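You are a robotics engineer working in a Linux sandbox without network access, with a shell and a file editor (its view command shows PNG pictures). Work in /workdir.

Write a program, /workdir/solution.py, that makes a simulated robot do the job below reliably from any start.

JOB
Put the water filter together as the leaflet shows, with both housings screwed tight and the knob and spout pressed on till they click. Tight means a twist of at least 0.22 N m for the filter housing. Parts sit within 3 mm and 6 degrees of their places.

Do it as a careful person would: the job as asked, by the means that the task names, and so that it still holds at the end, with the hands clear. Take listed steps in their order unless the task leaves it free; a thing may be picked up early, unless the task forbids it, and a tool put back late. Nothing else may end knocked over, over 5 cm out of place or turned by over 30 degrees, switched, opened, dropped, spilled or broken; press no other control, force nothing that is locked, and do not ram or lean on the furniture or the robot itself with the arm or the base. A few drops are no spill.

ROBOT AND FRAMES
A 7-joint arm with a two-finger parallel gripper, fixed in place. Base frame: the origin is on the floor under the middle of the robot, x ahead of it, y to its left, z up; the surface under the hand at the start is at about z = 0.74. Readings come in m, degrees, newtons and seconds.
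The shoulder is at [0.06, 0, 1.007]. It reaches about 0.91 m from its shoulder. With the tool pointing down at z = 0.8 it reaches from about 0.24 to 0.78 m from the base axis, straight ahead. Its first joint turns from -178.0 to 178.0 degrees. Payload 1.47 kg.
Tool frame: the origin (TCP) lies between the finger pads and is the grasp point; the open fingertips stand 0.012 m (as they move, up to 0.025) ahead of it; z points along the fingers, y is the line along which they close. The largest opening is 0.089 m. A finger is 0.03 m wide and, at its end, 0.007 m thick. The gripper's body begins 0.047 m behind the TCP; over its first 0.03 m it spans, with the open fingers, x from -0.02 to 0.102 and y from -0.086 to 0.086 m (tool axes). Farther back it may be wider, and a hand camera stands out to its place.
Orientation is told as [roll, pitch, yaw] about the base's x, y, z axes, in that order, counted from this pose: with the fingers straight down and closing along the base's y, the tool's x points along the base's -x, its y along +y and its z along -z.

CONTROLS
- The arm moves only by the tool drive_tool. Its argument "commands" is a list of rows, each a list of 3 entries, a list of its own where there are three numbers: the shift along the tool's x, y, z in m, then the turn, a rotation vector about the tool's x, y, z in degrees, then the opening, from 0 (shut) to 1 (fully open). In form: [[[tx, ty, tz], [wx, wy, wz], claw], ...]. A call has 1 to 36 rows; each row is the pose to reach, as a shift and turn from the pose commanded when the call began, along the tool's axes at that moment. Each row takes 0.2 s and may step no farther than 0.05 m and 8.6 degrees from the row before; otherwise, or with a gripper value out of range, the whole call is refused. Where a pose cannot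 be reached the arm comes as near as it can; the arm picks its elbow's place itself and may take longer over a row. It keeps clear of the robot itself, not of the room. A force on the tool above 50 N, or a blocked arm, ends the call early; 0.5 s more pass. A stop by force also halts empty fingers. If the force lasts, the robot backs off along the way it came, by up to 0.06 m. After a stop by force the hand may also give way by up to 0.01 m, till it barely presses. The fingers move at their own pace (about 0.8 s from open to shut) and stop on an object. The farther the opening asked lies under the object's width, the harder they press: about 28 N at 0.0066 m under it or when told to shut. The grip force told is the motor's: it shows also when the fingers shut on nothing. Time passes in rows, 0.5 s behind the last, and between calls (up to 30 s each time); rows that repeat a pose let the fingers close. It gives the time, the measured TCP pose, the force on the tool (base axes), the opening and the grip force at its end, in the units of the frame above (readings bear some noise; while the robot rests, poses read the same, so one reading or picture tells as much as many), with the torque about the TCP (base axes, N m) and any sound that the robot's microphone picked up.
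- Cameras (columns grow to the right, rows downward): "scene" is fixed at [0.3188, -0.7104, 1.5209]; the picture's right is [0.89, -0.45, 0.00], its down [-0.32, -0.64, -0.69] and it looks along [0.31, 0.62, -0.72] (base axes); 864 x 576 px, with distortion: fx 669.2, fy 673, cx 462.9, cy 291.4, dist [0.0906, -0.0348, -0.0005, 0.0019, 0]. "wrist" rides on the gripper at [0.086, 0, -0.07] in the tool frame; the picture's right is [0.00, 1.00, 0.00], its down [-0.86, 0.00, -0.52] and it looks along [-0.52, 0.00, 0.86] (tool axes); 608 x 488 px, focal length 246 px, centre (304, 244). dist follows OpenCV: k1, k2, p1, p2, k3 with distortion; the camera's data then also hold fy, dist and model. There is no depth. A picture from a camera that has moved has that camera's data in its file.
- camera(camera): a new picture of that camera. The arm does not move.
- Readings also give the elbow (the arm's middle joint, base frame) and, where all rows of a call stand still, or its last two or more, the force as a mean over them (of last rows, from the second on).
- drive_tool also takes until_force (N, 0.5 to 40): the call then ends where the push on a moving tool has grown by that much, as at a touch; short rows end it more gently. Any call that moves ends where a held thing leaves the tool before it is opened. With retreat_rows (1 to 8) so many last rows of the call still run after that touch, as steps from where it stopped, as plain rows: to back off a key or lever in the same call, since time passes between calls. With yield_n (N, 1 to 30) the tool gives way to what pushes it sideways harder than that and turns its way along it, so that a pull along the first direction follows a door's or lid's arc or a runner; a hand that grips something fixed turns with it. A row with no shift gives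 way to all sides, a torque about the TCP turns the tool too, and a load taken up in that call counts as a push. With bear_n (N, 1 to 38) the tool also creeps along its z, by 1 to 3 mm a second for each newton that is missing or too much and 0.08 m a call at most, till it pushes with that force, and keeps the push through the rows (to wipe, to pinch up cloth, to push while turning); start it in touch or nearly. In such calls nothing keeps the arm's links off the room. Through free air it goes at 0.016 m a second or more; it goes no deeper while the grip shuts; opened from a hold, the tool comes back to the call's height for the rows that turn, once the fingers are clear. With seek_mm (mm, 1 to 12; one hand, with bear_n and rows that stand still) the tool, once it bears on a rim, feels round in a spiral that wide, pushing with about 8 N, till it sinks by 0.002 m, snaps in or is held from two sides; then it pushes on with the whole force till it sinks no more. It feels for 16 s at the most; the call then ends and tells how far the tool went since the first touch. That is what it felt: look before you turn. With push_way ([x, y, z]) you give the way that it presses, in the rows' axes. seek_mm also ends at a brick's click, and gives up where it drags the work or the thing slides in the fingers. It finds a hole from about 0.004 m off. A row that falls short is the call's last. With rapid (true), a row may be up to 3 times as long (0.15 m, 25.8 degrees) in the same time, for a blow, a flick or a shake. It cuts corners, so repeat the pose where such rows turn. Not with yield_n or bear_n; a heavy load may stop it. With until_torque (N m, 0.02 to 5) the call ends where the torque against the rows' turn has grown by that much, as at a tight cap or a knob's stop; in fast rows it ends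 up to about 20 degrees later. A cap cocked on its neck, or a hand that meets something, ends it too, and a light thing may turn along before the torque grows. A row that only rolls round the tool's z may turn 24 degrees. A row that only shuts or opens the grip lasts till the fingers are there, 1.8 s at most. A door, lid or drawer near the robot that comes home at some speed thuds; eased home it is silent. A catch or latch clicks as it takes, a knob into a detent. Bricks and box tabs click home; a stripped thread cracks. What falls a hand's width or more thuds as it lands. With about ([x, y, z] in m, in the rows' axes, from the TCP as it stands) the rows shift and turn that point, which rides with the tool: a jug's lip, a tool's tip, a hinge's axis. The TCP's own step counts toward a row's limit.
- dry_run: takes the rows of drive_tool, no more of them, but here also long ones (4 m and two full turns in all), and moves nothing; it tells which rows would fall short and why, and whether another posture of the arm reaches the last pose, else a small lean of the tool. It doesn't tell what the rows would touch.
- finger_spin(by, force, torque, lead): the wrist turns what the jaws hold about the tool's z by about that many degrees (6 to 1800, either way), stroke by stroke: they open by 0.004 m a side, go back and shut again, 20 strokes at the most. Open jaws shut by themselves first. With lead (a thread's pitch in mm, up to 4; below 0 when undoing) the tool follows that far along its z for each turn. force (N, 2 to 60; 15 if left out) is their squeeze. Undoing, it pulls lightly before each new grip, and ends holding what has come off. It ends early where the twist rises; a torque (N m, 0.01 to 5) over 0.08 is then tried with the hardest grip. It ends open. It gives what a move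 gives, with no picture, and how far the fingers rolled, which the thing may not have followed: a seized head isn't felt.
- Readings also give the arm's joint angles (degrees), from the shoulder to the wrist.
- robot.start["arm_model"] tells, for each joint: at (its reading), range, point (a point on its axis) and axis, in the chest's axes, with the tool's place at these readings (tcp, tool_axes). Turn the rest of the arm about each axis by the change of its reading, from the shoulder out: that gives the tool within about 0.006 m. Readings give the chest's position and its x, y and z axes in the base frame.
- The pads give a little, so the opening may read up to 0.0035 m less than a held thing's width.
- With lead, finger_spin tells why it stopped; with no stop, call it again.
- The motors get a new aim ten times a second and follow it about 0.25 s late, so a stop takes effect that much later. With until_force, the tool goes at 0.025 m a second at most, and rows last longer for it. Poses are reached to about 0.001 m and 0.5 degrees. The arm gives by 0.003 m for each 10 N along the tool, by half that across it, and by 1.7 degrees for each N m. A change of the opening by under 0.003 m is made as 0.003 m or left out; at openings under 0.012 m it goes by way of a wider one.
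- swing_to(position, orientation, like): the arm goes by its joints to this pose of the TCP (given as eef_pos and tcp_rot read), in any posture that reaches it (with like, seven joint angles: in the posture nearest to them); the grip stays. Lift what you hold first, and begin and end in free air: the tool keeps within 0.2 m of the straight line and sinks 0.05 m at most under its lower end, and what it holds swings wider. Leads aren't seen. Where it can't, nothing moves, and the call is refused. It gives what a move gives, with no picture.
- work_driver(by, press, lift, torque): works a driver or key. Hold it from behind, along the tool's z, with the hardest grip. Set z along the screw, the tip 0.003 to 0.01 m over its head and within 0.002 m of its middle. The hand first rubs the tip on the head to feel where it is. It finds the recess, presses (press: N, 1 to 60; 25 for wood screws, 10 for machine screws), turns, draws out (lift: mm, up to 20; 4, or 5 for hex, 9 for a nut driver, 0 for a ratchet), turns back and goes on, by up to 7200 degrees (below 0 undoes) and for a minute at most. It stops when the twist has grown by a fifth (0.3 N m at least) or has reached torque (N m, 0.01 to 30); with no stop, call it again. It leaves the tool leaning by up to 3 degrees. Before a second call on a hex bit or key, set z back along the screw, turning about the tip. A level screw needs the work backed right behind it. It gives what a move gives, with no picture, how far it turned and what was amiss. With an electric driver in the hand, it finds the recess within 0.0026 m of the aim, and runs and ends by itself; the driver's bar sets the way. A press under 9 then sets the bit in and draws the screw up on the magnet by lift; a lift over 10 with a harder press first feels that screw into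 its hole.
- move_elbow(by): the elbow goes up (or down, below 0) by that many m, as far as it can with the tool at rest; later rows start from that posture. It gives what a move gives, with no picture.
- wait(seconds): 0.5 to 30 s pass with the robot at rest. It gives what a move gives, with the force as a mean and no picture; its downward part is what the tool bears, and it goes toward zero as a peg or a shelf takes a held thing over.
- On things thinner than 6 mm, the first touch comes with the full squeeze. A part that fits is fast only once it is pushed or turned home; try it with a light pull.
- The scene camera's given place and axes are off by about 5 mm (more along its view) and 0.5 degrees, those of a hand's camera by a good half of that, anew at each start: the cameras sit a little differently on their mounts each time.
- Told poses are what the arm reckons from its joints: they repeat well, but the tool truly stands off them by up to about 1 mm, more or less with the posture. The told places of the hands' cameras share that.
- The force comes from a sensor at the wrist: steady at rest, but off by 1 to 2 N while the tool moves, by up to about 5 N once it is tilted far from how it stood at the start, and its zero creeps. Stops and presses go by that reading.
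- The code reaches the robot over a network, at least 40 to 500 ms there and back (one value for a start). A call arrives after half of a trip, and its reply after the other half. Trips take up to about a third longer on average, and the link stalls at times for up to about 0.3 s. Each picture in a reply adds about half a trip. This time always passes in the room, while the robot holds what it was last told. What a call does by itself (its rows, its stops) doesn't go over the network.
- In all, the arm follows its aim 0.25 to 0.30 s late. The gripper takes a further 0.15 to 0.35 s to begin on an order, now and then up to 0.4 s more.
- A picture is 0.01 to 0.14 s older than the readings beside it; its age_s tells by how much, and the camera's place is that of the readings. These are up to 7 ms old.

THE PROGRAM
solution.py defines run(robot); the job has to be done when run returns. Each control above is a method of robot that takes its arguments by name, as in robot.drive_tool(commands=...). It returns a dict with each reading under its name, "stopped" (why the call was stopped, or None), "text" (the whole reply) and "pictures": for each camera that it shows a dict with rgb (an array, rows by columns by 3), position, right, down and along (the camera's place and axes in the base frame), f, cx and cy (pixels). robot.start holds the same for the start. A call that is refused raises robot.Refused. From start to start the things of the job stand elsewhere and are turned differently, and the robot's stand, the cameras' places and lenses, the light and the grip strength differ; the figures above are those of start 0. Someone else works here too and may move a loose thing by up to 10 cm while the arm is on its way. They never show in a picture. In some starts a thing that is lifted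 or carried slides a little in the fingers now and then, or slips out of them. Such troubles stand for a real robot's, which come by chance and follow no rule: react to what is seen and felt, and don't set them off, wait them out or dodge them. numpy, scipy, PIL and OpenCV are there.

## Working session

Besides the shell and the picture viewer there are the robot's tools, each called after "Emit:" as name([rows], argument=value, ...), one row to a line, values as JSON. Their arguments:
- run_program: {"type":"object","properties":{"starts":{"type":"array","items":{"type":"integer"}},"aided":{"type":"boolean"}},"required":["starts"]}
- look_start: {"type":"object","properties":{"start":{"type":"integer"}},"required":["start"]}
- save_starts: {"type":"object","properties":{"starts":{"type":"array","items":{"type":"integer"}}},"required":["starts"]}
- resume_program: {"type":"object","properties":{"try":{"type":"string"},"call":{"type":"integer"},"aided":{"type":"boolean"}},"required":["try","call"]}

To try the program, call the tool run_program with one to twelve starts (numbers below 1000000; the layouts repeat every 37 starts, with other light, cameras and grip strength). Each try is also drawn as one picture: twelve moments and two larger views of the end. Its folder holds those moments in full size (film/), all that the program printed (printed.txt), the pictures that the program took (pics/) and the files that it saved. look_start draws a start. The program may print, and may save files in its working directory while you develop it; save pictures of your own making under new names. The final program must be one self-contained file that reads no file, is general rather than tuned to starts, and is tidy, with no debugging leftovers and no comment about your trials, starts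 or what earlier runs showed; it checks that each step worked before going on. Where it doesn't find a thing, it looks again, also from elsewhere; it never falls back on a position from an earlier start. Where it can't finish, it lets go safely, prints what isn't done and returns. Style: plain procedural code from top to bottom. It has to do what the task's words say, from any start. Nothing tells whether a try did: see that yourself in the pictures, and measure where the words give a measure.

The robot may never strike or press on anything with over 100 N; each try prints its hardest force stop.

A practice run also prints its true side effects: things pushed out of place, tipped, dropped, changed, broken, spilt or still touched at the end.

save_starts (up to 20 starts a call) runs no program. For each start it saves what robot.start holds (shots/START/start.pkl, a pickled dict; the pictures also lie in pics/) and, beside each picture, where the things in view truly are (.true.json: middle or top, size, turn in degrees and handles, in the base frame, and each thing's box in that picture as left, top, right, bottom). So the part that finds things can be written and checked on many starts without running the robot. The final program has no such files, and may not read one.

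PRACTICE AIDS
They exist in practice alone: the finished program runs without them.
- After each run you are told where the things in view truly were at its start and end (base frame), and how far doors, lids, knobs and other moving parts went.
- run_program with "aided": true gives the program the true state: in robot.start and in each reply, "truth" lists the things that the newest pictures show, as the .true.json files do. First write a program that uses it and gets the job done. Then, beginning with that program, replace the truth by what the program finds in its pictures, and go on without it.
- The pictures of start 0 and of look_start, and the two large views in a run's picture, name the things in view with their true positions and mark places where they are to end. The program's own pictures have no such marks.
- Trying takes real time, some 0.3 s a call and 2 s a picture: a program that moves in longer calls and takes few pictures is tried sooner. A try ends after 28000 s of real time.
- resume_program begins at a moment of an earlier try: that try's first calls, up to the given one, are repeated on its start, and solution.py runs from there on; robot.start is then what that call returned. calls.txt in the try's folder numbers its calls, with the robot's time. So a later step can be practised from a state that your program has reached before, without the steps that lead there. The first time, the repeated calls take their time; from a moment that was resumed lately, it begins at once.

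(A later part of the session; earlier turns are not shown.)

```bash
cd /workdir; ls dev/src; wc -l dev/src/*; cat dev/src/e_motion.py
```

```text
a_geometry.py
b_things.py
c_vision.py
d_fit.py
e_motion.py
f_survey.py
g_plan.py
h_handle.py
i_job.py
  169 dev/src/a_geometry.py
  186 dev/src/b_things.py
  225 dev/src/c_vision.py
  132 dev/src/d_fit.py
  326 dev/src/e_motion.py
  135 dev/src/f_survey.py
  205 dev/src/g_plan.py
  179 dev/src/h_handle.py
  234 dev/src/i_job.py
 1791 total
# ---------------------------------------------------------------- moving

class Setback(Exception):
    """A step did not go as planned and has to be begun anew."""


def note(reply):
    STATE["reading"] = reply
    STATE["fast"] |= any(sound in str(reply.get("heard")) for sound in ("snap", "click"))
    return reply


def tool_now():
    reading = STATE["reading"]
    axes = Rotation.from_euler("xyz", reading["tcp_rot"], degrees=True).as_matrix() @ TOOL_DOWN
    return frame(axes, reading["eef_pos"])


def joints_now():
    return np.radians(STATE["reading"]["joint angles"])


def opening_now():
    return max(STATE["reading"]["width"], 0.0)


def load():
    """The spheres of the hand and of what it holds, in the tool's frame."""
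    spheres = hand_balls(opening_now())
    if STATE["held"]:
        name, in_hand = STATE["held"]
        part = BALLS[KIND[name]]
        spheres = np.vstack([spheres, np.c_[carry(in_hand, part[:, :3]), part[:, 3]]])
    return spheres


def awkwardness(tools):
    """A cost for tool poses, infinite where they are out of reach."""
    tilt = angle_between(tools[..., :3, 2], -UP)
    outward = unit((tools[..., :3, 3] - SHOULDER) * [1, 1, 0])
    spare = spare_reach(tools)
    cost = 0.4 * (tilt / 60) ** 2 + 0.6 * ramp(tilt, 65, 95) + 1.5 * tools[..., 2, 1] ** 2
    cost += 0.5 * ramp(-spare, -0.04, 0) + 1.5 * ramp(spare, 0.33, 0.45)
    cost += 0.8 * ramp(tilt, 50, 80) * ramp(spare, 0.2, 0.32)
    cost += 0.5 * np.maximum(-tools[..., 2, 0], 0) + 0.8 * np.maximum(-(tools[..., :3, 2] * outward).sum(-1), 0)
    cost += 0.05 * (1 - (tools[..., :3, 0] * outward).sum(-1)) ** 2
    return np.where((spare > 0.004) & (spare < 0.47) & (tilt < 95), cost, np.inf)


def arm_gap(joints, solids):
    """The least gap between the arm's links and the solids or the table; the wrist bulges to one side."""
    elbow, wrist, tool = arm_chain(joints)
    bulge = wrist + 0.05 * (tool[..., :3, :3] @ rotation(Z, -joints[..., 6]))[..., 1]
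    points = [elbow + (wrist - elbow) * share for share in np.linspace(0, 1, 6)]
    points = np.stack(points + [bulge, carry(tool, [0, 0, -0.22]), carry(tool, [0, 0, -0.27])], -2)
    radii = [0.1, 0.085, 0.075, 0.07, 0.07, 0.072, 0.06, 0.048, 0.048]
    return (np.minimum(distance(solids, points, 0.15), points[..., 2] - STATE["table"]) - radii).min(-1)


def posture_for(poses, solids):
    """Joint angles for the first of a chain of tool poses, from which the others can be reached in turn."""
    if any(np.less(gap_between(poses[0], barred), (25, 16)).all() for barred in STATE["barred"]):
        return None
    options = [postures(pose) for pose in poses]
    options = [q[arm_gap(q, solids) > 0.012] if len(q) else q for q in options]
    if not all(len(q) for q in options):
        return None
    first = current = options[0]
    strain = first[:, 2] ** 2 + 0.3 * first[:, 4] ** 2 + 0.02 * ((first - joints_now()) ** 2).sum(1)
    strain += 3 * ramp(np.abs(first[:, 6]), 2.4, 3.0)
    for following in options[1:]:
        apart = np.abs(current[:, None] - following).max(-1) + 0.2 * norm(current[:, None] - following, axis=-1)
        strain += np.where(apart.min(1) < 0.7, apart.min(1) ** 2, np.inf)
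        current = following[apart.argmin(1)]
    return first[np.argmin(strain)] if strain.min() < 5 else None


def fine_steps(route):
    """Joint angles all along a route, and the leg of the route that each belongs to."""
    legs = [np.linspace(a, b, int(np.abs(b - a).max() / 0.02) + 2) for a, b in zip(route, route[1:])]
    return np.vstack(legs), np.repeat(np.arange(len(legs)), [len(leg) for leg in legs])


def tight_legs(route, spheres, solids, room=(0.012, 0.028), height=0.11):
    """The legs of a route through joint angles that lack room or height, which may be small only near its ends."""
    path, legs = fine_steps(route)
    tools = arm_chain(path)[2]
    gaps = np.minimum(clearance(spheres, tools, solids, room[1]), arm_gap(path, solids) + 0.01)
    run = np.r_[0, np.cumsum(norm(np.diff(carry(tools, np.eye(3) * 0.1), axis=0), axis=-1).max(1))]
    heights = (carry(tools, spheres[:, :3])[..., 2] - spheres[:, 3]).min(1) - STATE["table"]
    tight = np.zeros(len(path), bool)
    for value, slope, leeway, (least, enough) in ((gaps, 0.12, 0.003, room), (heights, 0.35, 0.02, (height, height))):
        first, last = np.minimum(value[[0, -1]] - leeway, least)
        tight |= value < np.minimum(np.minimum(first + slope * run, last + slope * (run[-1] - run)), enough)
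    return np.unique(legs[tight])


def route_is_clear(route, spheres, solids):
    return not len(tight_legs(route, spheres, solids))


def swing(robot, joints, halvings=3):
    """Takes the arm to joint angles, in two halves where it refuses to go at once."""
    tool = arm_chain(joints)[2]
    angles = Rotation.from_matrix(tool[:3, :3] @ TOOL_DOWN).as_euler("xyz", degrees=True)
    try:
        reply = note(robot.swing_to(position=tool[:3, 3].tolist(), orientation=angles.tolist(),
                                    like=np.degrees(joints).tolist()))
    except robot.Refused as refusal:
        if not halvings:
            raise Setback(str(refusal)) from refusal
        swing(robot, (joints_now() + joints) / 2, halvings - 1)
        return swing(robot, joints, halvings - 1)
    STATE["aim"] = tool_now() if reply["stopped"] else tool
    if reply["stopped"]:
        raise Setback(reply["stopped"])


def ways_out(joints, spheres, solids):
    """Routes from a posture into free air, the shortest first.

    The arm rears back or lifts the hand, and may go on to an easy posture high over the table.
    """
    tool, rear = arm_chain(joints)[2], np.radians([0, -1, 0, 0, 0, 0, 0])
    easy = np.radians([heading(tool[:3, 3] - SHOULDER), -25, 0, 115, 0, 55, np.degrees(joints[6]) / 2])
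    routes = [[joints, joints + degrees * rear] for degrees in (6, 14, 26)]
    for lift in (0.08, 0.17):
        options = postures(shift(z=lift) @ tool)
        if len(options):
            lifted = options[np.argmin(norm(options - joints, axis=1))]
            routes += [[joints, lifted], [joints, lifted, lifted + 25 * rear]]
    routes = [[joints]] + [route for route in routes
                           if route[-1][1] > JOINT_RANGE[1, 0] and route_is_clear(route, spheres, solids)]
    return routes + [route + [easy] for route in routes if route_is_clear(route + [easy], spheres, solids)][:1]


def bend(route, point, wanted):
    """A route with the same ends, changed as little as need be to take a point of the tool through wanted places."""
    route = route.copy()
    for _ in range(6):
        places = carry(arm_chain(route)[2], point)
        slopes = (carry(arm_chain(route[:, None] + 1e-6 * np.eye(7))[2], point) - places[:, None]) / 1e-6
        pull = np.linalg.solve(slopes.transpose(0, 2, 1) @ slopes + 0.01 * np.eye(3), (wanted - places)[..., None])
        route[1:-1] = np.clip(route + (slopes @ pull)[..., 0], *JOINT_RANGE.T)[1:-1]
    return route


def low_route(start, goal, spheres, solids):
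    """The route on which the held part would fall least far: low, round other things and away from edges."""
    name, in_hand = STATE["held"]
    point, foot = carry(in_hand, MIDDLE[KIND[name]]), SHOULDER * [1, 1, 0]
    ends = carry(arm_chain(np.array([start, goal]))[2], point) - foot
    shares = np.r_[0, np.linspace(0, 1, 17), 1]
    azimuth, direct = (np.interp(shares, [0, 1], values) for values in (heading(ends), norm(ends[:, :2], axis=1)))
    best = (np.inf, None)
    for arc in (direct, 0.38, 0.44, 0.5, 0.56, 0.62):
        reach = direct + (arc - direct) * ramp(-np.abs(shares - 0.5), -0.5, -0.25)
        wanted = carry(turn(Z, azimuth) @ shift(reach, 0, ends[:, 2].min()), np.zeros(3)) + foot
        wanted[[0, -1], 2] = ends[:, 2]
        run = np.r_[0, np.cumsum(norm(np.diff(wanted[:, :2], axis=0), axis=1))]
        exposure = 1 + ramp(-on_table(wanted), -0.25, -0.05) + ramp(reach, 0.55, 0.7)
        route = start + shares[:, None] * (goal - start)
        for _ in range(14):
            wanted[:, 2] = (wanted[:, 2] - 1.2 * np.abs(run[:, None] - run)).max(1)
            risk = np.gradient(run) @ (exposure * (wanted[:, 2] - STATE["table"]) ** 2)
            if risk > best[0]:
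                break
            route = bend(route, point, wanted)
            tight = tight_legs(route, spheres, solids, (0.035, 0.035), 0.045)
            if not len(tight):
                best = (risk, list(route))
                break
            wanted[np.union1d(tight, tight + 1), 2] += 0.016
    return best[1]


def find_route(goal):
    """A way through free air to the joint angles goal, or None."""
    spheres, solids, start = load(), obstacles(), joints_now()
    if STATE["held"] and gap_between(*arm_chain(np.array([start, goal]))[2])[0] > 50:
        route = low_route(start, goal, spheres, solids)
        if route:
            return route
    if route_is_clear([start, goal], spheres, solids):
        return [start, goal]
    outs, ins = ways_out(start, spheres, solids), ways_out(goal, spheres, solids)
    for first, last in sorted(np.ndindex(len(outs), len(ins)), key=sum)[1:]:
        route = outs[first] + ins[last][::-1]
        if route_is_clear(route, spheres, solids):
            return route
    return None


def travel(robot, goal):
    """Takes the arm to joint angles through free air; a held part is carried at a slow and even pace."""
    route, STATE["goal"] = find_route(goal), arm_chain(goal)[2]
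    if route is None:
        raise Setback("no free way for the arm")
    if STATE["held"]:
        path = fine_steps(route)[0]
        tools = arm_chain(path)[2]
        effort = np.cumsum([0] + [np.divide(gap_between(a, b), (24, 6)).max() for a, b in zip(tools, tools[1:])])
        rows = path[np.searchsorted(effort, np.linspace(0, effort[-1], int(effort[-1]) + 2)[1:])]
        for part in batches(rows, 14):
            drive(robot, arm_chain(part)[2])
            if np.abs(joints_now() - part[-1]).max() > 0.15:
                swing(robot, part[-1])
    else:
        for a, b in zip(route, route[1:]):
            pieces = np.abs((b - a) * [1, 1.3, 1, 1.3, 1, 1, 0.4]).max() / 1.2
            for joints in np.linspace(a, b, int(pieces) + 2)[1:]:
                swing(robot, joints)


def drive(robot, poses, **options):
    """Moves the tool through poses, one a row."""
    start = STATE["aim"]
    steps = [inv(start) @ pose for pose in poses]
    rows = [[step[:3, 3].tolist(), Rotation.from_matrix(step[:3, :3]).as_rotvec(degrees=True).tolist(), STATE["claw"]]
            for step in steps]
    reply = note(robot.drive_tool(commands=rows, **options))
    STATE["aim"] = poses[-1]
    if reply["stopped"] or any(key.startswith("out of reach") for key in reply):
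        way = poses[-1][:3, 3] - start[:3, 3]
        share = (tool_now()[:3, 3] - start[:3, 3]) @ way / (way @ way + 1e-12)
        STATE["aim"] = frame(poses[-1][:3, :3], start[:3, 3] + share * way)
        if "until_force" not in options or not reply["stopped"] or "changed by" not in reply["stopped"]:
            STATE["aim"] = tool_now()
            raise Setback(reply["stopped"] or "out of reach")
    return reply


def move(robot, goal, stride=0.02, dwell=0, **options):
    """Moves the tool straight to goal and lets it settle there for dwell rows."""
    start = STATE["aim"]
    step = difference(goal, start, start[:3, 3])
    count = int(np.clip(np.ceil(max(norm(step[:3]) / stride, np.degrees(norm(step[3:])) / 6)), 1, 36 - dwell))
    shares = np.r_[np.arange(1, count + 1) / count, [1] * dwell]
    return drive(robot, nudge(shares[:, None] * step, start[:3, 3]) @ start, **options)


def feel(robot, goal, force=4.0, stride=0.002, dwell=0):
    """Moves gently towards goal; tells whether the tool met something on the way."""
    return bool(move(robot, goal, stride, dwell, until_force=force)["stopped"])


def jaws(robot, opening):
    STATE["claw"] = min(opening / FULL_OPENING, 1.0)
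    return note(robot.drive_tool(commands=[[[0, 0, 0], [0, 0, 0], STATE["claw"]]]))["width"]


def push(robot, force, point, idle):
    """One step towards bearing on point with a force, allowing for the way the arm gives.

    force is what the tool is to feel, and idle is the reading from before the touch.
    """
    reading, tool = STATE["reading"], tool_now()
    felt = np.r_[reading.get("mean force", reading["force"]), reading["moment"]] - idle
    step = compliance(joints_now()) @ (felt - np.r_[force, np.cross(point - tool[:3, 3], force)])
    return move(robot, nudge(step, STATE["aim"][:3, 3]) @ STATE["aim"], 0.003, dwell=2)


def rest(robot):
    """Lets the arm come to rest in free air; gives the force and torque that it reads there."""
    reading = note(robot.wait(seconds=0.5))
    STATE["aim"] = tool_now()
    return np.r_[reading["force"], reading["moment"]]


# ---------------------------------------------------------------- looking

def look(robot, scale=1.0):
    rest(robot)
    return make_view(robot.camera(camera="wrist")["pictures"]["wrist"], tool_now(), opening_now(), scale)


def camera_at(target, away, azimuth, tilt, roll):
    """Tool poses from which the camera has target a little above the middle of its picture."""
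    camera = (shift(*target) @ turn(Z, azimuth) @ turn(Y, tilt) @ shift(z=away)
              @ turn(Z, roll - azimuth - 90) @ turn(X, 180 - 12))
    return camera @ inv(STATE["camera"])


def overview(robot, azimuths, outward=0.565):
    """Pictures from high above the table."""
    views = []
    for azimuth in sorted(azimuths, reverse=bool(heading(tool_now()[:3, 3]) > np.mean(azimuths))):
        spot = carry(shift(*SHOULDER[:2], STATE["table"]) @ turn(Z, azimuth), [outward, 0, 0])
        joints = posture_for([camera_at(spot, 0.52, azimuth + 180, 12, azimuth)], obstacles())
        if joints is not None and find_route(joints):
            travel(robot, joints)
            views.append(look(robot))
    return views


def close_views(robot, name, target, away, count, slant=22, varied=False):
    """Pictures of a thing, aimed at target, from different sides and from places where little is in the way.

    slant is the angle off the vertical that is liked best. With varied, the camera is rolled differently for each.
    """
    solids, facing = obstacles(), heading(target - SHOULDER)
    rolls = np.arange(-150, 151, 30) if varied else np.arange(-60, 61, 30)
    azimuth, tilt, roll, far = (grid.ravel() for grid in np.meshgrid(
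        np.arange(0, 360, 30) + facing + RANDOM.uniform(-15, 15), [8, 22, 36, 50], rolls, [1, 1.3, 1.7]))
    tools = np.array([camera_at(target, away * f, a, t, facing + r) for a, t, r, f in zip(azimuth, tilt, roll, far)])
    usable = (spare_reach(tools) > 0.01) & (clearance(load(), tools, solids) > 0.025)
    tools, tilt, roll, far = tools[usable], tilt[usable], roll[usable], far[usable]
    eyes = (tools @ STATE["camera"])[:, :3, 3]
    cost = 1.2 * (far - 1) + ((tilt - slant) / 45) ** 2 + (0 if varied else 0.2 * (roll / 60) ** 2)
    cost += 0.5 * awkwardness(tools)
    cost -= (1 if varied else 3) * share_shown(name, tools, opening_now())
    views = []
    for _ in range(60):
        if len(views) == count or not np.isfinite(cost).any():
            break
        best = np.argmin(cost + 0.5 * norm(tools[:, :3, 3] - tool_now()[:3, 3], axis=1))
        joints = posture_for([tools[best]], solids)
        cost[best] = np.inf
        if joints is not None and find_route(joints):
            travel(robot, joints)
            views.append(look(robot))
            cost += (1.0 if varied else 2.5) * ramp(-angle_between(eyes - target, eyes[best] - target), -50, 0) ** 1.5
            cost += varied * 1.2 * ramp(-np.abs(wrap(roll - roll[best])), -100, 0)
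    return views
```

```bash
cd /workdir; cat /tmp/t20.py; cat dev/src/b_things.py; cat dev/src/a_geometry.py
```

```text
import sys
exec(open('/workdir/dev/lib.py').read())
if len(sys.argv)>1: exec(open('/tmp/src_036/e_motion.py').read())
import collections
R=collections.defaultdict(list)
for run in sorted(os.listdir('runs')):
    if run[:3] not in('031','030') or not os.path.exists(f'runs/{run}/log.pkl'): continue
    L=load_log(run)
    for a,b in zip(L,L[1:]):
        if a['ctx'][0]=='check_hold' and b['ctx'][0]=='check_hold' and a['state']['held'] and b['state']['held']:
            restore(a);STATE['barred']=[];n,h=STATE['held']
            t0=time.time();r=find_route(np.radians(b['r']['joint angles']));dt=time.time()-t0
            if r is None: _print('none');continue
            path=np.vstack([np.linspace(p,q,12) for p,q in zip(r,r[1:])]);T=arm_chain(path)[2]@h;P=carry(T,MIDDLE[KIND[n]]);B=BALLS[KIND[n]]
            low=(carry(T,B[:,:3])[...,2]-B[:,3]).min(1)-0.74;ds=np.r_[0,norm(np.diff(P,axis=0),axis=1)]
            over=np.array([distance(obstacles(),carry(shift(z=0.755-p[2]),p[None]),0.05)[0]<0.03 for p in P])
            R[KIND[n].split()[-1]].append((len(r),low@ds/ds.sum(),low.max(),ds.sum(),over@ds,np.abs(np.diff(path,axis=0)).max(1).sum(),dt))
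_print('len meanlow maxlow length over jointpath dt')
for k,v in R.items():
    v=np.array(v);_print(k,len(v),'not low',(v[:,0]<19).sum(),'median',np.round(np.median(v,0),3),'max',np.round(v.max(0),2))
# ---------------------------------------------------------------- shapes (given in mm)

def box(middle, size, colour, tip=np.eye(4)):
    return dict(pose=shift(*np.multiply(middle, MM)) @ tip, half=np.multiply(size, MM / 2), bore=None, colour=colour)


def rod(start, end, radius, colour, bore=0.0):
    start, end = np.multiply(start, MM), np.multiply(end, MM)
    half = np.array([radius * MM, radius * MM, norm(end - start) / 2])
    return dict(pose=along(end - start, (start + end) / 2), half=half, bore=bore * MM, colour=colour)


def post(x, y, low, high, radius, colour, bore=0.0):
    return rod((x, y, low), (x, y, high), radius, colour, bore)


OUTER_BOSS, INNER_BOSS, SPOUT_HOLE, STEM = (0, 92), (0, 4), (18, -66), (-18, -110)
BASE_TOP = 28
HOOK = [(0, 0, 50), (0, 0, 127), (3.2, 0, 139), (12, 0, 147.7), (24, 0, 150.9),
        (37.5, 0, 150.9), (44.5, 0, 149), (49.6, 0, 144), (51.5, 0, 137), (51.5, 0, 120)]
SHAPES = {
    "base": [box((0, 0, 13.65), (99.3, 279.1, 27.3), "white"),
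             post(*OUTER_BOSS, 28, 40.5, 22, "white"), post(*OUTER_BOSS, 40.5, 62, 7, "white"),
             post(*INNER_BOSS, 28, 40.5, 22, "white"), post(*INNER_BOSS, 40.5, 62, 7, "white"),
             post(*SPOUT_HOLE, 27.3, 27.6, 6.6, "hole"), post(*STEM, 28, 42, 3, "metal"),
             box((0, 0, 2), (24, 320, 4), None)],
    "leaflet": [box((75, 0, 129), (297, 420, 3), "paper", turn(Y, -60)), box((95, 0, 2), (185, 420, 4), None)],
    "rack": [box((0, 0, 1.5), (59, 170, 3), "wood"),
             box((13, 0, 7.5), (7.5, 130, 9), "wood"), box((-13, 0, 7.5), (7.5, 130, 9), "wood")],
    "block": [box((0, 0, 12), (40, 40, 24), "wood")],
    "ring": [post(0, 0, 0, 4, 28, "red", bore=22.35)],
    "white cartridge": [post(0, 0, 0, 95, 19, "white", bore=7.5)],
    "black cartridge": [post(0, 0, 0, 95, 19, "black", bore=7.5)],
    "housing": [post(0, 0, 0, 14, 28, "deep blue", bore=22.5), post(0, 0, 14, 110, 27, "blue", bore=22.5),
                post(0, 0, 110, 114, 28, "deep blue"), post(0, 0, 114, 134, 16.2, "deep blue")],
    "knob": [post(0, 0, 0, 20, 14.9, "teal")],
    "spout": [post(0, 0, 0, 15.5, 5.8, "black"), post(0, 0, 15.5, 50, 13.3, "metal")]
             + [rod(a, b, 4.2, "metal") for a, b in zip(HOOK, HOOK[1:])],
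}
CAMERA_MOUNT = frame(np.c_[[0, 1, 0], [-0.8557, 0, -0.5174], [-0.5174, 0, 0.8557]], (0.086, 0, -0.07))
FULL_OPENING = 0.0889
BACK_OF_HAND = [box((0, 0, -113), (72, 100, 74), None), box((-45, 0, -95), (26, 34, 36), None),
                box((93, 0, -80), (32, 28, 32), None), rod((37, 0, -118), (88, 0, -85), 8, None),
                post(0, 0, -200, -150, 42, None), box((0, 0, -170), (36, 130, 36), None)]


def fingertip(opening):
    """How far the fingertips stand ahead of the TCP."""
    return 0.012 + 0.055 * (np.sqrt(1 - ((opening / 2 - 0.009) / 0.055) ** 2) - 0.7644)


def hand_shape(opening):
    inner, tip = opening / MM / 2, fingertip(opening) / MM
    swung = np.arcsin((FULL_OPENING / MM / 2 - 9) / 55) - np.arcsin((inner - 9) / 55)
    knuckle = np.array([0, 35, -91]) + rotation(X, swung) @ [0, 42, 23]
    solids = [box((0, 0, -62), (50, 96, 30), None)]
    for side in (1, -1):
        solids += [box((0, side * (inner + 3.5), tip - 20), (30, 7, 40), None),
                   box((0, side * (inner + 9.5), tip - 24), (16, 6.5, 34), None),
                   box((0, side * (inner + 11), tip - 47), (27, 19, 15), None),
                   rod((0, side * (inner + 16), tip - 50), knuckle * [1, side, 1], 10, None),
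                   rod((0, side * 35, -91), knuckle * [1, side, 1], 10, None),
                   rod((0, side * (inner + 9), tip - 50), (0, side * 20, -62), 11, None)]
    return solids


def place(solids, pose):
    return [dict(solid, pose=pose @ solid["pose"]) for solid in solids]


def balls(solids, grain, spacing):
    """Spheres that line the solids from within, as rows of x, y, z and radius."""
    rows = []
    for solid in solids:
        half, bore = solid["half"], solid["bore"]
        radius = min(half.min(), grain, (half[0] - bore) / 2 if bore else 1)
        pitch = max(2 * radius, spacing)
        steps = [np.linspace(radius - h, h - radius, int(np.ceil(2 * (h - radius) / pitch - 1e-6)) + 1) for h in half]
        if bore is None:
            points = np.stack(np.meshgrid(*steps), -1).reshape(-1, 3)
        else:
            count = max(int(np.ceil(2 * np.pi * (half[0] - radius) / pitch)), 1)
            circle = rotation(Z, np.arange(count) * 2 * np.pi / count) @ [half[0] - radius, 0, 0]
            points = (circle[:, None] + steps[2][:, None] * UP).reshape(-1, 3)
        rows.append(np.c_[carry(solid["pose"], points), np.full(len(points), radius)])
    return np.vstack(rows)


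def hand_balls(opening):
    corners = [(x, side * (opening / 2 + y), fingertip(opening), 0)
               for x in (-0.015, 0.015) for y in (0, 0.007) for side in (1, -1)]
    return np.vstack([balls(hand_shape(opening) + BACK_OF_HAND, 0.018, 0.011), corners])


def distance(solids, points, limit=0.06):
    """The signed distance from each point to the nearest solid, at most limit."""
    flat = np.asarray(points, np.float32).reshape(-1, 3)
    nearest = np.full(len(flat), limit, np.float32)
    x, y, z = np.ascontiguousarray(flat.T)
    for solid in solids:
        axes, middle, half = solid["pose"][:3, :3], solid["pose"][:3, 3], solid["half"]
        low, high = middle - np.abs(axes) @ half - limit, middle + np.abs(axes) @ half + limit
        near = np.flatnonzero((z < high[2]) & (x > low[0]) & (x < high[0]) & (y > low[1]) & (y < high[1]))
        if len(near):
            a, b, c = np.abs(axes.T @ (flat[near] - middle).T)
            if solid["bore"] is None:
                gaps = np.array([a - half[0], b - half[1], c - half[2]])
            else:
                radial = np.hypot(a, b)
                gaps = np.array([np.maximum(radial - half[0], (solid["bore"] or -1) - radial), c - half[2]])
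            signed = norm(np.maximum(gaps, 0), axis=0) + np.minimum(gaps.max(0), 0)
            nearest[near] = np.minimum(nearest[near], signed)
    return nearest.reshape(np.shape(points)[:-1])


# ---------------------------------------------------------------- what is known of the table

KIND = {"leaflet": "leaflet", "base": "base", "rack": "rack", "block": "block",
        "first housing": "housing", "second housing": "housing", "knob": "knob",
        "first ring": "ring", "second ring": "ring", "black cartridge": "black cartridge",
        "white cartridge": "white cartridge", "spout": "spout"}
BALLS = {kind: balls([s for s in solids if s["colour"]], 0.015, 0.009) for kind, solids in SHAPES.items()}
MIDDLE = {kind: (b[:, :3].min(0) + b[:, :3].max(0)) / 2 for kind, b in BALLS.items()}
THINGS = {}
STATE = dict(table=0.74, top=None, camera=CAMERA_MOUNT, green=np.array([120.0, 135, 105]), lens=None,
             reading=None, aim=None, claw=1.0, goal=np.eye(4), barred=[], misses=0,
             held=None, grip=None, fast=False, doubted=np.zeros(3), lost=set(), sought=set(), fitted=set())


def seat_pose(spot, height):
    """A pose on the base, in mm from its top; a spout's hook points to the base's front there."""
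    return THINGS["base"] @ shift(*np.multiply(spot + (BASE_TOP + height,), MM)) @ turn(Z, 180)


def middle_of(name):
    return carry(THINGS[name], MIDDLE[KIND[name]])


def points_of(name):
    return carry(THINGS[name], BALLS[KIND[name]][:, :3])


def solids_of(name):
    return place(SHAPES[KIND[name]], THINGS[name])


def obstacles(*but):
    return [solid for name in THINGS if name not in but for solid in solids_of(name)]


def clearance(spheres, poses, solids, limit=0.03):
    """The least gap between the spheres, carried to each pose, and the solids or the table."""
    least = []
    for some in batches(poses.reshape(-1, 4, 4), 100000 // len(spheres)):
        points = carry(some, spheres[:, :3])
        gaps = np.minimum(distance(solids, points, limit + spheres[:, 3].max()), points[..., 2] - STATE["table"])
        least.append((gaps - spheres[:, 3]).min(-1))
    return np.minimum(np.concatenate(least), limit).reshape(poses.shape[:-2])


def on_table(points):
    """How far inside the table's edge the points lie."""
    inside = np.inf
    for corner, following in zip(STATE["top"], np.roll(STATE["top"], -1, 0)):
        inside = np.minimum(inside, (points[..., :2] - corner) @ (unit(following - corner)[::-1] * [-1, 1]))
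    return inside


def end_over_end(kind):
    return nudge([0, 0, 0, np.pi, 0, 0], MIDDLE[kind])


def rest_poses(kind):
    """The ways a thing can rest on a level top, with its middle over the origin."""
    tips = [np.eye(4)]
    if kind in ("white cartridge", "black cartridge", "housing", "knob"):
        tips.append(turn(X, 90))
    if kind == "spout":
        tips = [turn(X, 93.6), turn(X, 93.6) @ turn(Z, 180)]
    poses, spheres = [], balls([solid for solid in SHAPES[kind] if solid["colour"]], 0.002, 0.005)
    for tip in tips:
        x, y, _ = carry(tip, MIDDLE[kind])
        poses.append(shift(-x, -y, (spheres[:, 3] - carry(tip, spheres[:, :3])[:, 2]).max()) @ tip)
    return poses


"""Assembles the water filter: rings, cartridges, housings, knob and spout, in the leaflet's order.

Every thing is found with the wrist camera, every move is checked against a model of the table,
and every step is confirmed by a picture, a force or a sound before the next one begins.
Lengths are in metres and poses are 4 x 4 matrices in the base frame, unless said otherwise.
"""
import warnings

import cv2
import numpy as np
from scipy.ndimage import map_coordinates
from scipy.spatial.transform import Rotation

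warnings.filterwarnings("ignore", message="Gimbal lock")
inv, norm = np.linalg.inv, np.linalg.norm
X, Y, Z = 0, 1, 2
MM = 0.001
UP = np.array([0.0, 0.0, 1.0])
RANDOM = np.random.default_rng(0)


# ---------------------------------------------------------------- poses

def rotation(axis, angle):
    """Rotation matrices about a coordinate axis; the angles are in radians."""
    angle = np.asarray(angle, float)
    i, j = (axis + 1) % 3, (axis + 2) % 3
    matrix = np.zeros(angle.shape + (3, 3))
    matrix[..., axis, axis] = 1
    matrix[..., i, i] = matrix[..., j, j] = np.cos(angle)
    matrix[..., j, i] = np.sin(angle)
    matrix[..., i, j] = -matrix[..., j, i]
    return matrix


def frame(axes=np.eye(3), place=(0, 0, 0)):
    axes, place = np.asarray(axes, float), np.asarray(place, float)
    pose = np.zeros(np.broadcast_shapes(axes.shape[:-2], place.shape[:-1]) + (4, 4))
    pose[..., :3, :3], pose[..., :3, 3], pose[..., 3, 3] = axes, place, 1
    return pose


def shift(x=0.0, y=0.0, z=0.0):
    return frame(place=np.stack(np.broadcast_arrays(x, y, z), -1))


def turn(axis, degrees):
    return frame(rotation(axis, np.radians(degrees)))


def nudge(step, pivot):
    """The motion that shifts by step[:3] and turns by the rotation vector step[3:] about pivot."""
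    step = np.asarray(step, float)
    axes = Rotation.from_rotvec(step[..., 3:]).as_matrix()
    return frame(axes, pivot + step[..., :3] - axes @ pivot)


def difference(pose, other, pivot):
    """The step for which nudge(step, pivot) takes other to pose."""
    motion = pose @ inv(other)
    return np.r_[carry(motion, pivot) - pivot, Rotation.from_matrix(motion[:3, :3]).as_rotvec()]


def carry(pose, points):
    """Points, given in the frame of a pose or of each of many poses, in the outer frame."""
    moved = np.asarray(points, float) @ np.swapaxes(pose[..., :3, :3], -1, -2)
    return moved + (pose[..., :3, 3] if np.ndim(points) == 1 else pose[..., None, :3, 3])


def gap_between(pose, other, point=np.zeros(3)):
    """How far apart two poses are, as the shift of a point of theirs in mm and the turn in degrees."""
    step = difference(pose, other, carry(other, point))
    return norm(step[:3]) / MM, np.degrees(norm(step[3:]))


def unit(vector):
    return vector / (norm(vector, axis=-1, keepdims=True) + 1e-12)


def angle_between(a, b):
    return np.degrees(np.arccos(np.clip(np.sum(unit(a) * unit(b), -1), -1, 1)))


def heading(vector):
    return np.degrees(np.arctan2(vector[..., 1], vector[..., 0]))


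def wrap(degrees):
    return (degrees + 180) % 360 - 180


def batches(items, size):
    return np.array_split(items, len(items) // size + 1)


def along(direction, place=(0, 0, 0)):
    """A pose whose z lies along direction and whose x is level."""
    z = unit(np.asarray(direction, float))
    x = unit(np.cross(UP, z)) if abs(z[2]) < 0.9999 else np.array([1.0, 0, 0])
    return frame(np.c_[x, np.cross(z, x), z], place)


# ---------------------------------------------------------------- the arm

SHOULDER = np.array([0.06, 0.0, 1.007])
UPPER_ARM = np.array([0.0525, 0.0, 0.293])
FOREARM = np.array([-0.0775, 0.0, 0.3425])
WRIST_TO_TOOL = np.array([-0.076, 0.0, 0.2468])
JOINT_RANGE = np.radians([[-110, 110], [-45, 110], [-92, 92], [3, 160], [-169, 169], [-89, 172], [-169, 169]])
STRETCH = 0.647
JOINT_STIFFNESS = np.array([1500, 1500, 1000, 1000, 1000, 800, 800.0])
TOOL_DOWN = np.diag([-1.0, 1.0, -1.0])


def arm_chain(joints):
    """The elbow, the wrist and the tool pose for joint angles in radians."""
    q = np.moveaxis(joints, -1, 0)
    axes = rotation(Z, q[0]) @ rotation(Y, q[1]) @ rotation(Z, q[2])
    elbow = SHOULDER + axes @ UPPER_ARM
    axes = axes @ rotation(Y, q[3])
    wrist = elbow + axes @ FOREARM
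    axes = axes @ rotation(Z, q[4]) @ rotation(Y, q[5])
    return elbow, wrist, frame(axes @ rotation(Z, q[6] + np.pi), wrist + axes @ WRIST_TO_TOOL)


def spare_reach(tool):
    """How much farther the arm could stretch with the tool at these poses."""
    out = tool[..., :3, 3] - WRIST_TO_TOOL[2] * tool[..., :3, 2] - SHOULDER
    lengthwise = np.sum(out * tool[..., :3, 2], -1)
    across = np.sqrt(np.maximum(np.sum(out * out, -1) - lengthwise ** 2, 0))
    return STRETCH - np.hypot(lengthwise, across + WRIST_TO_TOOL[0])


def postures(tool):
    """All joint angles that reach a tool pose, for every second degree of the last joint."""
    q7 = np.radians(np.arange(-168, 169, 2.0))
    hand = tool[:3, :3] @ rotation(Z, -q7 - np.pi)
    wrist = tool[:3, 3] - hand @ WRIST_TO_TOOL - SHOULDER
    reach, a, b = norm(wrist, axis=-1), norm(UPPER_ARM), norm(FOREARM)
    q4 = np.arccos(np.clip((reach ** 2 - a * a - b * b) / (2 * a * b), -1, 1))
    q4 += np.arctan2(UPPER_ARM[0], UPPER_ARM[2]) - np.arctan2(FOREARM[0], FOREARM[2])
    in_forearm = rotation(Y, -q4) @ UPPER_ARM + FOREARM
    in_hand = np.einsum("nji,nj->ni", hand, wrist)
    sine = -in_hand[:, 1] / in_forearm[:, 0]
    possible = (reach < STRETCH) & (np.abs(sine) < 1)
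    first = np.arcsin(np.clip(sine, -1, 1))
    found = []
    for q5 in (first, np.pi - first):
        q6 = np.arctan2(in_forearm[:, 0] * np.cos(q5), in_forearm[:, 2]) - np.arctan2(in_hand[:, 0], in_hand[:, 2])
        upper = hand @ rotation(Y, -q6) @ rotation(Z, -q5) @ rotation(Y, -q4)
        q1, q3 = np.arctan2(upper[:, 1, 2], upper[:, 0, 2]), np.arctan2(upper[:, 2, 1], -upper[:, 2, 0])
        q2 = np.arccos(np.clip(upper[:, 2, 2], -1, 1))
        for shoulder in ((q1, q2, q3), (q1 + np.pi, -q2, q3 + np.pi)):
            q = (np.stack(shoulder + (q4, q5, q6, q7), -1) + np.pi) % (2 * np.pi) - np.pi
            found.append(q[possible & ((q > JOINT_RANGE[:, 0]) & (q < JOINT_RANGE[:, 1])).all(1)])
    return np.concatenate(found)


def compliance(joints):
    """How far the tool gives way (shift, turn) under a force and a torque at the TCP."""
    tool = arm_chain(joints)[2]
    moved = arm_chain(joints + 1e-6 * np.eye(7))[2]
    jacobian = np.array([difference(pose, tool, tool[:3, 3]) for pose in moved]).T / 1e-6
    give = jacobian @ np.diag(1 / JOINT_STIFFNESS) @ jacobian.T
    give[:3, :3] += tool[:3, :3] @ np.diag([0.15 * MM, 0.15 * MM, 0.3 * MM]) @ tool[:3, :3].T
    give[3:, 3:] += 0.02 * np.eye(3)
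    return give
```

```bash
cd /workdir; cat dev/lib.py | head -80; cat dev/ed.py; diff /tmp/src_036/e_motion.py dev/src/e_motion.py
```

```text
import sys,glob,os
OFFLINE=True
for _f in sorted(glob.glob('/workdir/dev/src/[a-y]_*.py'))+['/workdir/dev/z_debug.py']: exec(compile(open(_f).read(),_f,'exec'))
def tool_of(r): return frame(Rotation.from_euler('xyz',r['tcp_rot'],degrees=True).as_matrix()@TOOL_DOWN,r['eef_pos'])
def load_log(run):
    L=pickle.load(open(f'/workdir/runs/{run}/log.pkl','rb'))
    F=sorted((f for f in glob.glob(f'/workdir/runs/{run}/pics/*_wrist.png') if '/000_' not in f),key=lambda f:int(os.path.basename(f).split('_')[0]))
    for l,f in zip(L,F[-len(L):]): l['file']=f;l['n']=int(os.path.basename(f).split('_')[0])
    for l in L: l['ctx']=l.get('ctx') or ('',)
    return L
def rgb_of(l): return cv2.imread(l['file'])[...,::-1].copy()
def view_of(l):
    rgb=rgb_of(l);return dict(make_view(dict(l['pic'],rgb=rgb),tool_of(l['r']),max(0,l['r']['width'])),rgb=rgb)
def restore(l):
    THINGS.clear();THINGS.update({k:v.copy() for k,v in l['things'].items()});STATE.update(l['state']);STATE['reading']=l['r'];DBG['truth']=l['truth']
def at_call(L,c): return min(L,key=lambda l:abs(l['call']-c))
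def overlay(view,name,pose,size=300,half=None):
    cam=view['tool']@STATE['camera'];so=place(SHAPES[KIND[name]],pose);P,_=edges_of(so,cam[:3,3]);P=P[~hidden(so+view['hand']+obstacles(name),cam[:3,3],P)]
    uv=project(view,P) if len(P) else project(view,pose[None,:3,3]);uc=np.clip(uv,0,[608,488]);c=(uc.min(0)+uc.max(0))/2;h=half or min(304,max(np.ptp(uc,axis=0).max()/2+10,25));s=size/2/h
    a=cv2.warpAffine(view['rgb'],np.array([[s,0,size/2-s*c[0]],[0,s,size/2-s*c[1]]]),(size,size),flags=cv2.INTER_CUBIC)
    for u in (uv-c)*s+size/2: cv2.circle(a,tuple(np.rint(u*16).clip(-1e6,1e6).astype(int).tolist()),14,(255,0,255),-1,cv2.LINE_AA,4)
    return a
def sheet(ims,cols=6,f='/tmp/a.png'):
    ims=list(ims)
    while len(ims)%cols and len(ims)>cols: ims.append(ims[0]*0)
    cv2.imwrite(f,np.vstack([np.hstack(ims[i:i+cols]) for i in range(0,len(ims),cols)])[...,::-1])
def sub(f,a,b,n=1):
    f='/workdir/dev/src/'+f if '/' not in f else f
    import glob;f=glob.glob(f+'*')[0]
    s=open(f).read();assert a in s,(f,a);assert n==0 or s.count(a)==n,(f,a,s.count(a));open(f,'w').write(s.replace(a,b))
def func(f,name,text):
    """replace a whole top-level function"""
    import glob,re;f=glob.glob('/workdir/dev/src/'+f+'*')[0];s=open(f).read()
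    m=re.search(r'^def '+name+r'\(.*?(?=^\S|\Z)',s.replace('\ndef '+name+'(','\ndef '+name+'(',1),re.S|re.M)
    i=s.index('def '+name+'(');j=re.search(r'^\S',s[i+4:][s[i+4:].index('\n'):],re.M)
    j=len(s) if j is None else i+4+s[i+4:].index('\n')+j.start()
    open(f,'w').write(s[:i]+(text.strip('\n')+'\n\n\n' if text.strip() else '')+s[j:])
79c79,81
<     return np.vstack([np.linspace(a, b, int(np.abs(b - a).max() / 0.02) + 2) for a, b in zip(route, route[1:])])
---
>     """Joint angles all along a route, and the leg of the route that each belongs to."""
>     legs = [np.linspace(a, b, int(np.abs(b - a).max() / 0.02) + 2) for a, b in zip(route, route[1:])]
>     return np.vstack(legs), np.repeat(np.arange(len(legs)), [len(leg) for leg in legs])
82,84c84,86
< def route_is_clear(route, spheres, solids):
<     """Whether a route through joint angles keeps its distance and height, which may be small only near its ends."""
<     path = fine_steps(route)
---
> def tight_legs(route, spheres, solids, room=(0.012, 0.028), height=0.11):
>     """The legs of a route through joint angles that lack room or height, which may be small only near its ends."""
>     path, legs = fine_steps(route)
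86c88
<     gaps = np.minimum(clearance(spheres, tools, solids), arm_gap(path, solids) + 0.01)
---
>     gaps = np.minimum(clearance(spheres, tools, solids, room[1]), arm_gap(path, solids) + 0.01)
89c91,92
<     for value, slope, leeway, least, enough in ((gaps, 0.12, 0.003, 0.012, 0.028), (heights, 0.35, 0.02, 0.11, 0.11)):
---
>     tight = np.zeros(len(path), bool)
>     for value, slope, leeway, (least, enough) in ((gaps, 0.12, 0.003, room), (heights, 0.35, 0.02, (height, height))):
91,93c94,99
<         if (value < np.minimum(np.minimum(first + slope * run, last + slope * (run[-1] - run)), enough)).any():
<             return False
<     return True
---
>         tight |= value < np.minimum(np.minimum(first + slope * run, last + slope * (run[-1] - run)), enough)
>     return np.unique(legs[tight])
> 
> 
> def route_is_clear(route, spheres, solids):
>     return not len(tight_legs(route, spheres, solids))
131,132c137,149
< def low_routes(start, goal):
<     """Routes that keep the held part low and well within reach, the lowest first."""
---
> def bend(route, point, wanted):
>     """A route with the same ends, changed as little as need be to take a point of the tool through wanted places."""
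>     route = route.copy()
>     for _ in range(6):
>         places = carry(arm_chain(route)[2], point)
>         slopes = (carry(arm_chain(route[:, None] + 1e-6 * np.eye(7))[2], point) - places[:, None]) / 1e-6
>         pull = np.linalg.solve(slopes.transpose(0, 2, 1) @ slopes + 0.01 * np.eye(3), (wanted - places)[..., None])
>         route[1:-1] = np.clip(route + (slopes @ pull)[..., 0], *JOINT_RANGE.T)[1:-1]
>     return route
> 
> 
> def low_route(start, goal, spheres, solids):
>     """The route on which the held part would fall least far: low, round other things and away from edges."""
134,136c151,152
<     point = carry(in_hand, MIDDLE[KIND[name]])
<     ends = carry(arm_chain(np.array([start, goal]))[2], point) - SHOULDER * [1, 1, 0]
<     ends = np.c_[heading(ends), norm(ends[:, :2], axis=1), ends[:, 2]]
---
>     point, foot = carry(in_hand, MIDDLE[KIND[name]]), SHOULDER * [1, 1, 0]
>     ends = carry(arm_chain(np.array([start, goal]))[2], point) - foot
138,142c154,161
<     azimuth, reach, height = (ends[0] + shares[:, None] * (ends[1] - ends[0])).T
<     reach -= ramp(-np.abs(shares - 0.5), -0.5, -0.3) * np.maximum(reach - 0.55, 0)
<     for level in STATE["table"] + np.arange(0.12, 0.33, 0.025):
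<         height[1:-1] = np.maximum(height[1:-1], level)
<         wanted = carry(turn(Z, azimuth) @ shift(reach, 0, height), np.zeros(3)) + SHOULDER * [1, 1, 0]
---
>     azimuth, direct = (np.interp(shares, [0, 1], values) for values in (heading(ends), norm(ends[:, :2], axis=1)))
>     best = (np.inf, None)
>     for arc in (direct, 0.38, 0.44, 0.5, 0.56, 0.62):
>         reach = direct + (arc - direct) * ramp(-np.abs(shares - 0.5), -0.5, -0.25)
>         wanted = carry(turn(Z, azimuth) @ shift(reach, 0, ends[:, 2].min()), np.zeros(3)) + foot
>         wanted[[0, -1], 2] = ends[:, 2]
>         run = np.r_[0, np.cumsum(norm(np.diff(wanted[:, :2], axis=0), axis=1))]
>         exposure = 1 + ramp(-on_table(wanted), -0.25, -0.05) + ramp(reach, 0.55, 0.7)
144,149c163,174
<         for _ in range(10):
<             places = carry(arm_chain(route)[2], point)
<             slopes = (carry(arm_chain(route[:, None] + 1e-6 * np.eye(7))[2], point) - places[:, None]) / 1e-6
<             pull = np.linalg.solve(slopes.transpose(0, 2, 1) @ slopes + 0.01 * np.eye(3), (wanted - places)[..., None])
<             route[1:-1] = np.clip(route + (slopes @ pull)[..., 0], *JOINT_RANGE.T)[1:-1]
<         yield list(route)
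---
>         for _ in range(14):
>             wanted[:, 2] = (wanted[:, 2] - 1.2 * np.abs(run[:, None] - run)).max(1)
>             risk = np.gradient(run) @ (exposure * (wanted[:, 2] - STATE["table"]) ** 2)
>             if risk > best[0]:
>                 break
>             route = bend(route, point, wanted)
>             tight = tight_legs(route, spheres, solids, (0.035, 0.035), 0.045)
>             if not len(tight):
>                 best = (risk, list(route))
>                 break
>             wanted[np.union1d(tight, tight + 1), 2] += 0.016
>     return best[1]
155,157c180,182
<     far = gap_between(*arm_chain(np.array([start, goal]))[2])[0] > 50
<     for route in [*(low_routes(start, goal) if STATE["held"] and far else []), [start, goal]]:
<         if route_is_clear(route, spheres, solids):
---
>     if STATE["held"] and gap_between(*arm_chain(np.array([start, goal]))[2])[0] > 50:
>         route = low_route(start, goal, spheres, solids)
>         if route:
158a184,185
>     if route_is_clear([start, goal], spheres, solids):
>         return [start, goal]
173c200
<         path = fine_steps(route)
---
>         path = fine_steps(route)[0]
175c202
<         effort = np.cumsum([0] + [np.divide(gap_between(a, b), (28, 6)).max() for a, b in zip(tools, tools[1:])])
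---
>         effort = np.cumsum([0] + [np.divide(gap_between(a, b), (24, 6)).max() for a, b in zip(tools, tools[1:])])
```

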